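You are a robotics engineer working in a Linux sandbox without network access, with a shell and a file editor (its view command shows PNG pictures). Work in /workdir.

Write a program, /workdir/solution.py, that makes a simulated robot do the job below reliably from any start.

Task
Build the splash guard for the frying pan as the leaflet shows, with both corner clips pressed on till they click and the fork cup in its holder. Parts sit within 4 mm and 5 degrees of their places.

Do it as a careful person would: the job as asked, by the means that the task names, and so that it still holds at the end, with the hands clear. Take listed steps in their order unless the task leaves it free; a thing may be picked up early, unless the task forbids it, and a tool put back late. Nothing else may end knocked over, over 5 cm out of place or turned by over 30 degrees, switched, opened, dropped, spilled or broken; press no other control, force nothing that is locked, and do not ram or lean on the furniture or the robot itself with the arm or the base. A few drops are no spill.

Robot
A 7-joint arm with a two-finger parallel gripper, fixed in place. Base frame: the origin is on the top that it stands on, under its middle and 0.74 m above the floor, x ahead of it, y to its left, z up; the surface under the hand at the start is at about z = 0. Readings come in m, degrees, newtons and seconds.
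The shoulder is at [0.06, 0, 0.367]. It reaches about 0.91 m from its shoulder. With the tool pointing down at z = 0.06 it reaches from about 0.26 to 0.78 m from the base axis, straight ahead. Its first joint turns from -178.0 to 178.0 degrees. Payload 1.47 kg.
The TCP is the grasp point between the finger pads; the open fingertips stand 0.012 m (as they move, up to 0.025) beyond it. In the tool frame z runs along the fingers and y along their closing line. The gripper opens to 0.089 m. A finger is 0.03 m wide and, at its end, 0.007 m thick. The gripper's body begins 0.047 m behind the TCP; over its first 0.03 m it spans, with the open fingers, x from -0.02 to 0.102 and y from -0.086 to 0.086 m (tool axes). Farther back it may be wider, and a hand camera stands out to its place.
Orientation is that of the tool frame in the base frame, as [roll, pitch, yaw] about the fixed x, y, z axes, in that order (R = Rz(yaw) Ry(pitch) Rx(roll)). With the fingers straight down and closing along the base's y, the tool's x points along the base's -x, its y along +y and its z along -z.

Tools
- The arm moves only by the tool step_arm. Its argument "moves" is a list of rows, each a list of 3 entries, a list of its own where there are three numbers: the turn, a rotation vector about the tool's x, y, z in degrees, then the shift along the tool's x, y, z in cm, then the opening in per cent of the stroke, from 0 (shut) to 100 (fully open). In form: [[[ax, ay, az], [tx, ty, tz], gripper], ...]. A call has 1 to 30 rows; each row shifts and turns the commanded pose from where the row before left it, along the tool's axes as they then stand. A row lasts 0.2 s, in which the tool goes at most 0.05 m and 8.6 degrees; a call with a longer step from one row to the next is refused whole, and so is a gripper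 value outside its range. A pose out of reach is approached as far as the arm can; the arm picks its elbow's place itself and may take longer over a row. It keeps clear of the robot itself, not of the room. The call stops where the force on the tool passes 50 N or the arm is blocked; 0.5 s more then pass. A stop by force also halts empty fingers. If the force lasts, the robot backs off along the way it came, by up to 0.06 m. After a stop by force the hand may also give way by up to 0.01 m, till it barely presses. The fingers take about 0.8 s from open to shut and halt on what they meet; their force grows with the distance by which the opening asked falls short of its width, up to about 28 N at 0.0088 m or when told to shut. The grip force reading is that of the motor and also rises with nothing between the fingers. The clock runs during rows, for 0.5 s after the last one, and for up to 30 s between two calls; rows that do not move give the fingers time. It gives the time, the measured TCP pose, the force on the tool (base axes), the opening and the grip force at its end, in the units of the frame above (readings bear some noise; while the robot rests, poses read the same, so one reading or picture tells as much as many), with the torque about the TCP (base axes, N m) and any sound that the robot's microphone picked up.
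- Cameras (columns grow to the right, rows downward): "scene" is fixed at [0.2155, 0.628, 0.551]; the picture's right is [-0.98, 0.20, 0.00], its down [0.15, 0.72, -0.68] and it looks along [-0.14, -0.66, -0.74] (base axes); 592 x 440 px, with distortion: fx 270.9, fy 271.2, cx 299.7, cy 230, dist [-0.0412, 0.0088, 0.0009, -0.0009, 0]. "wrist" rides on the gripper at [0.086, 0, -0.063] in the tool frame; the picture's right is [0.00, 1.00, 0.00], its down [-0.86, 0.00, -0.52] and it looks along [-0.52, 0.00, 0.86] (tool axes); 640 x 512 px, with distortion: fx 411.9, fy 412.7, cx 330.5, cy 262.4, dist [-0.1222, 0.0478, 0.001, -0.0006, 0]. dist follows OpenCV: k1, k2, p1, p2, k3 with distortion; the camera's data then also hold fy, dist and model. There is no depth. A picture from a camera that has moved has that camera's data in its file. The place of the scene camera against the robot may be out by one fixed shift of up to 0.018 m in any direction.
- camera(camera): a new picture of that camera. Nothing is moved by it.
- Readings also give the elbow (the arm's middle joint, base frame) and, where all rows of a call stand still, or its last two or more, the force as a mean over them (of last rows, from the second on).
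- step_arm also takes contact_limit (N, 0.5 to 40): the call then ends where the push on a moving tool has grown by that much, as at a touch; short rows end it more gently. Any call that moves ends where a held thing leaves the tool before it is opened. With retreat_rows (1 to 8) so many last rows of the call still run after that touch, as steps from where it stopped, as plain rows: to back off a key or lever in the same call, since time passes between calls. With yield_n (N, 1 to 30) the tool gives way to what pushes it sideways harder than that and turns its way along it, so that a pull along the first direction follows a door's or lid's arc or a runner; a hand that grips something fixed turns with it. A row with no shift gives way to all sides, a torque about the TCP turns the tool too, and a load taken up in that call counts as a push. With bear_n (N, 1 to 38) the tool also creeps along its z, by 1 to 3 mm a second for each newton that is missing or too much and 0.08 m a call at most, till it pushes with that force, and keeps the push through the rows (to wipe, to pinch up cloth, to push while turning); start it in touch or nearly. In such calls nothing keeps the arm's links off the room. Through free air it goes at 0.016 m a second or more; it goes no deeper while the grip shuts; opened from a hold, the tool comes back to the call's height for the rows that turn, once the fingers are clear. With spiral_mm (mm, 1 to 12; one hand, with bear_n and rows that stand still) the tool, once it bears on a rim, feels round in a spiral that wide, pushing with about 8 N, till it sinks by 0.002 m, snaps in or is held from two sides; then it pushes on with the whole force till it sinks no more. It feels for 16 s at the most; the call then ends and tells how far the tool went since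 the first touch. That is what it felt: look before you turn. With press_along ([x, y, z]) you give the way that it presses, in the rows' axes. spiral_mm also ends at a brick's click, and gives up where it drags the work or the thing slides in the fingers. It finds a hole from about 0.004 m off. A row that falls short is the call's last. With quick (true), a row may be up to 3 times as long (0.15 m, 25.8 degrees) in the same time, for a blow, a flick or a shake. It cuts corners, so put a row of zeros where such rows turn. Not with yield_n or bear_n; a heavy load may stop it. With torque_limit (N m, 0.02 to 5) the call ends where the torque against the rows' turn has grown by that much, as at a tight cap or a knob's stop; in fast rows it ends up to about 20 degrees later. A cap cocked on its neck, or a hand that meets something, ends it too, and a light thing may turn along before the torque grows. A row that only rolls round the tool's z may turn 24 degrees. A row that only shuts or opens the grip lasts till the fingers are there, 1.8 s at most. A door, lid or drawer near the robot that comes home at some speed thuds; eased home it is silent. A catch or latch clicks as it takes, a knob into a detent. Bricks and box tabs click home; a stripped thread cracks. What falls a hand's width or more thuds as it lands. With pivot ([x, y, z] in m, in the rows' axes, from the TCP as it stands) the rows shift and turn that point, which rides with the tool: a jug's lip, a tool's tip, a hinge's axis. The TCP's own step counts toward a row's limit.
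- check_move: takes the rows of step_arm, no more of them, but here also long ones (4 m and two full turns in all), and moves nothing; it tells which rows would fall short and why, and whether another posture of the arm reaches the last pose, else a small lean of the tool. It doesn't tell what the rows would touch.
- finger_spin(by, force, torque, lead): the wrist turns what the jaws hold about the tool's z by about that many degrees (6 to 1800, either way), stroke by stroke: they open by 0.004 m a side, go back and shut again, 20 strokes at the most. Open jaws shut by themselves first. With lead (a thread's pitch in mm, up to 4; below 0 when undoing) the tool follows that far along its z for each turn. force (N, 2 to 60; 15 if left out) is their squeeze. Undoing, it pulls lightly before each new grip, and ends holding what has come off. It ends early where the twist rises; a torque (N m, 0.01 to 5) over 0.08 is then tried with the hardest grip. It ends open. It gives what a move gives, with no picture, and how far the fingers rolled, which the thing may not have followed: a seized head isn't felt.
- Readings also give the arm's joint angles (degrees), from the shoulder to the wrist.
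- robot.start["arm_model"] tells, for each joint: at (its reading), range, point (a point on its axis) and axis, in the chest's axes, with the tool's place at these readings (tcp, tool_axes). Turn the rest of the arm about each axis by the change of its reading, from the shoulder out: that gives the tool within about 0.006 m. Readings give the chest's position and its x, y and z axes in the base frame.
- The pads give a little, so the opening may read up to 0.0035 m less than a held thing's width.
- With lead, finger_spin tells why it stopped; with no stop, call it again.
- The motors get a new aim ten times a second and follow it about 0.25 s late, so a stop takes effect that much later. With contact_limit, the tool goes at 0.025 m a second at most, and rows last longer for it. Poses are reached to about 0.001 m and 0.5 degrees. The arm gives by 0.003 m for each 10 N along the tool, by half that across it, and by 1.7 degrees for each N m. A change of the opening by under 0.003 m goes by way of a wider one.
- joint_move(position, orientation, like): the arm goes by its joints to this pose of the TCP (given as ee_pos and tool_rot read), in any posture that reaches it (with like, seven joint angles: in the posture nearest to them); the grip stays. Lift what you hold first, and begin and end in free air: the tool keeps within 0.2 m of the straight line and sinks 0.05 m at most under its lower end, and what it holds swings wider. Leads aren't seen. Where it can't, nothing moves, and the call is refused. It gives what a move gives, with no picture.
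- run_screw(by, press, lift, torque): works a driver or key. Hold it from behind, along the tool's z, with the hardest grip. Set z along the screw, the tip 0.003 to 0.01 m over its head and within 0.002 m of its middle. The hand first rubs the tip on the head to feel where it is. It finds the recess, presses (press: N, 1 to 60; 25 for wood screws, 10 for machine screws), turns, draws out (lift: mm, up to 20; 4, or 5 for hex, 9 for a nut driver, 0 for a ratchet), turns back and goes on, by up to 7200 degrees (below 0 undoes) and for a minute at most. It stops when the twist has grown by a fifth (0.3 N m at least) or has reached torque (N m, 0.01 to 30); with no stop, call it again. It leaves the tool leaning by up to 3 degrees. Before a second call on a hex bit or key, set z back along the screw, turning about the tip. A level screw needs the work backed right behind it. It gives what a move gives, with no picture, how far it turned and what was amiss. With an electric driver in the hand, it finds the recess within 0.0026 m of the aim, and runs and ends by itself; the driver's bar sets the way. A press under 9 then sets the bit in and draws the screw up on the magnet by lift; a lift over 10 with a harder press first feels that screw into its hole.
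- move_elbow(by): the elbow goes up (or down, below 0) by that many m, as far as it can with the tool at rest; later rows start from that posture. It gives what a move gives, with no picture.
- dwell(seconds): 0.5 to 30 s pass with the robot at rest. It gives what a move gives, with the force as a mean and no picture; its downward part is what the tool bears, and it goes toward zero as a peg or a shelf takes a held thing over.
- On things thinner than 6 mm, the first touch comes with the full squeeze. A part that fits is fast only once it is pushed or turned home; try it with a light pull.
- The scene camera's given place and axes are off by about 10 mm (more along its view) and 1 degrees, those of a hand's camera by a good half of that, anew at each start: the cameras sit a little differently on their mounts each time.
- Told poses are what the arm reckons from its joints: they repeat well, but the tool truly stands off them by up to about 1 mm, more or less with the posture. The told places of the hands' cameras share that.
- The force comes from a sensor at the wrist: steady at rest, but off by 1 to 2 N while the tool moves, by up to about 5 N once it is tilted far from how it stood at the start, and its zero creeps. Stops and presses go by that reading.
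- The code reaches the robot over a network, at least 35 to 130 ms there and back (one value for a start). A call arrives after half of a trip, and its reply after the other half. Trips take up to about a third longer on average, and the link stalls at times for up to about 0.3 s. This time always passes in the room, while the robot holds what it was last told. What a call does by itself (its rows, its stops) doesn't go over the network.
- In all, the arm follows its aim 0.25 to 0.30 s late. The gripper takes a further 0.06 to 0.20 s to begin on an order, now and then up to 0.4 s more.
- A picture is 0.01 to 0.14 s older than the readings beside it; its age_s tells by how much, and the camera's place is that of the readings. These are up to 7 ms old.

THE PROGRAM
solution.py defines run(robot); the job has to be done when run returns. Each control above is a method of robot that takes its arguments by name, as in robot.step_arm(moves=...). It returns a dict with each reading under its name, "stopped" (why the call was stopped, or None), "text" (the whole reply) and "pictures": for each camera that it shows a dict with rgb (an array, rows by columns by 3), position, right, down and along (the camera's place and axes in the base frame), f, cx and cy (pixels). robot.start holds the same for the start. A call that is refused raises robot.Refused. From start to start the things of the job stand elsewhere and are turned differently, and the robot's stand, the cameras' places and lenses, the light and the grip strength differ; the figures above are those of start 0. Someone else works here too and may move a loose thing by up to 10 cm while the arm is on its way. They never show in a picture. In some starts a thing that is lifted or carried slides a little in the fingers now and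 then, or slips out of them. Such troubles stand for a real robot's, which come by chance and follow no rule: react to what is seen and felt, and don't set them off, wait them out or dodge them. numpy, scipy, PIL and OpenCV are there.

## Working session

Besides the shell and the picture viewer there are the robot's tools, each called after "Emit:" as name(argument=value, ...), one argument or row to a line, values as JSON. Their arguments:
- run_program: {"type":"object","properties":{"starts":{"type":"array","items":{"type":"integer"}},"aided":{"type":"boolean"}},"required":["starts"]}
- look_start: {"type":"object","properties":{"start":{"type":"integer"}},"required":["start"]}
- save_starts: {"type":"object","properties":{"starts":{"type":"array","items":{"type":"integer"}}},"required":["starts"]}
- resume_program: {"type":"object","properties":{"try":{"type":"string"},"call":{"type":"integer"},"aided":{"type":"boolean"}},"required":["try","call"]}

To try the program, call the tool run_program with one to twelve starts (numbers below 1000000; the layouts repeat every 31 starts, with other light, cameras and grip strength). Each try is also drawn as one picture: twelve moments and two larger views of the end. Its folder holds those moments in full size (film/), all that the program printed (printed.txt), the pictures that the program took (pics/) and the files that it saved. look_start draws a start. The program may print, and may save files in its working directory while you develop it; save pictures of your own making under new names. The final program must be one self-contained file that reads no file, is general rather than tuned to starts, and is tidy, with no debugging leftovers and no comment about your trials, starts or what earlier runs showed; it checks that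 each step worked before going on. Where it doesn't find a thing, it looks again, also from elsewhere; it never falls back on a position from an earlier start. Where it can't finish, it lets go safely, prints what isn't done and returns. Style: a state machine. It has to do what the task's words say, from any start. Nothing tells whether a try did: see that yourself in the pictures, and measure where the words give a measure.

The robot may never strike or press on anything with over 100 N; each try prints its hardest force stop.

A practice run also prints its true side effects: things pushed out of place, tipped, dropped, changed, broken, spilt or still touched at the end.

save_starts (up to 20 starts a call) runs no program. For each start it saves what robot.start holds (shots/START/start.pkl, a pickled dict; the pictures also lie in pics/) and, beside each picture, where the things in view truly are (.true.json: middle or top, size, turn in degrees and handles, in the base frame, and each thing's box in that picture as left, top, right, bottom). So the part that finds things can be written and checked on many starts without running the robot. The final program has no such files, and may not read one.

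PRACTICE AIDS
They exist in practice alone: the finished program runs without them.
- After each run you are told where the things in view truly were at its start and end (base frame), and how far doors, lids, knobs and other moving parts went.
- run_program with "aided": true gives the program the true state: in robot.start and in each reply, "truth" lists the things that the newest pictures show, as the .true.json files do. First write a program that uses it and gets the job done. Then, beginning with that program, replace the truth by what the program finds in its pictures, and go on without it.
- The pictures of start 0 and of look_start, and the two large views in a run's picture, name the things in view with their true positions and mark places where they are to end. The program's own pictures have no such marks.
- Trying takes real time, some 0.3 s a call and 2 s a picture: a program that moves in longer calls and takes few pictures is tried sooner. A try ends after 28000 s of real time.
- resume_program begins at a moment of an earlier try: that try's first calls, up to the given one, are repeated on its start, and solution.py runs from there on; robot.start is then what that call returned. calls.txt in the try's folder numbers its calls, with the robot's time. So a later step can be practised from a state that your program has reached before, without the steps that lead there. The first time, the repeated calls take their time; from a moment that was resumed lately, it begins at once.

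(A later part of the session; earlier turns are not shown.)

View /workdir/pics/o.png

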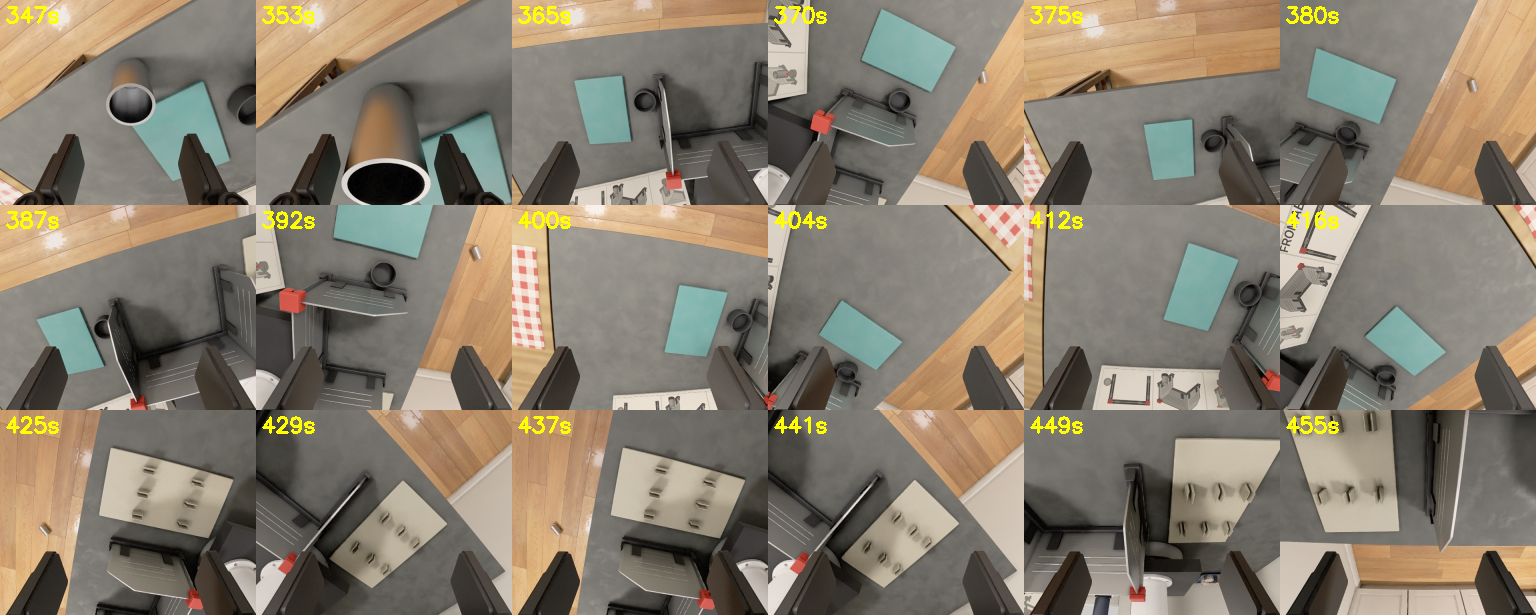

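View /workdir/pics/cups038.png

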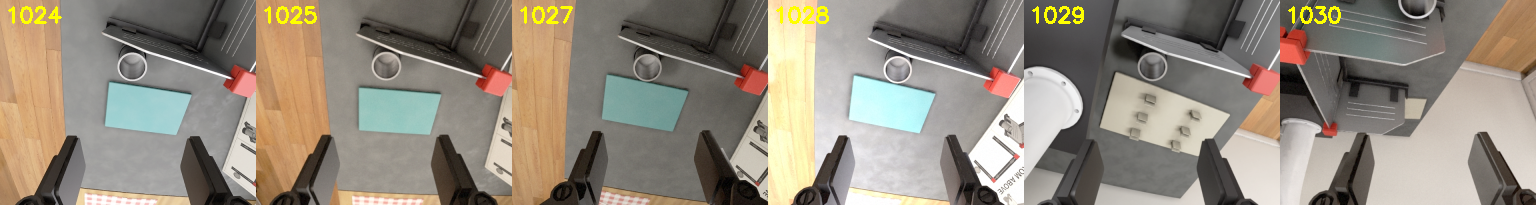

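```bash
cd /workdir && for r in runs/035_start1000 runs/037_start1023 runs/038_start1030; do cmp solution.py $r/solution.py && echo same; done; grep -l "is built" runs/03[578]_*/printed.txt | wc -l; echo "slips or slides:" $(grep -lE "slipped|slid |left the tool" runs/03[578]_*/printed.txt | sed 's/.*start//; s,/.*,,'); grep -cE "open\(|pickle|truth" solution.py
```

```text
same
same
same
29
slips or slides: 1002 1004 1009 1010 1014 1018 1022 1026 1029
0
```

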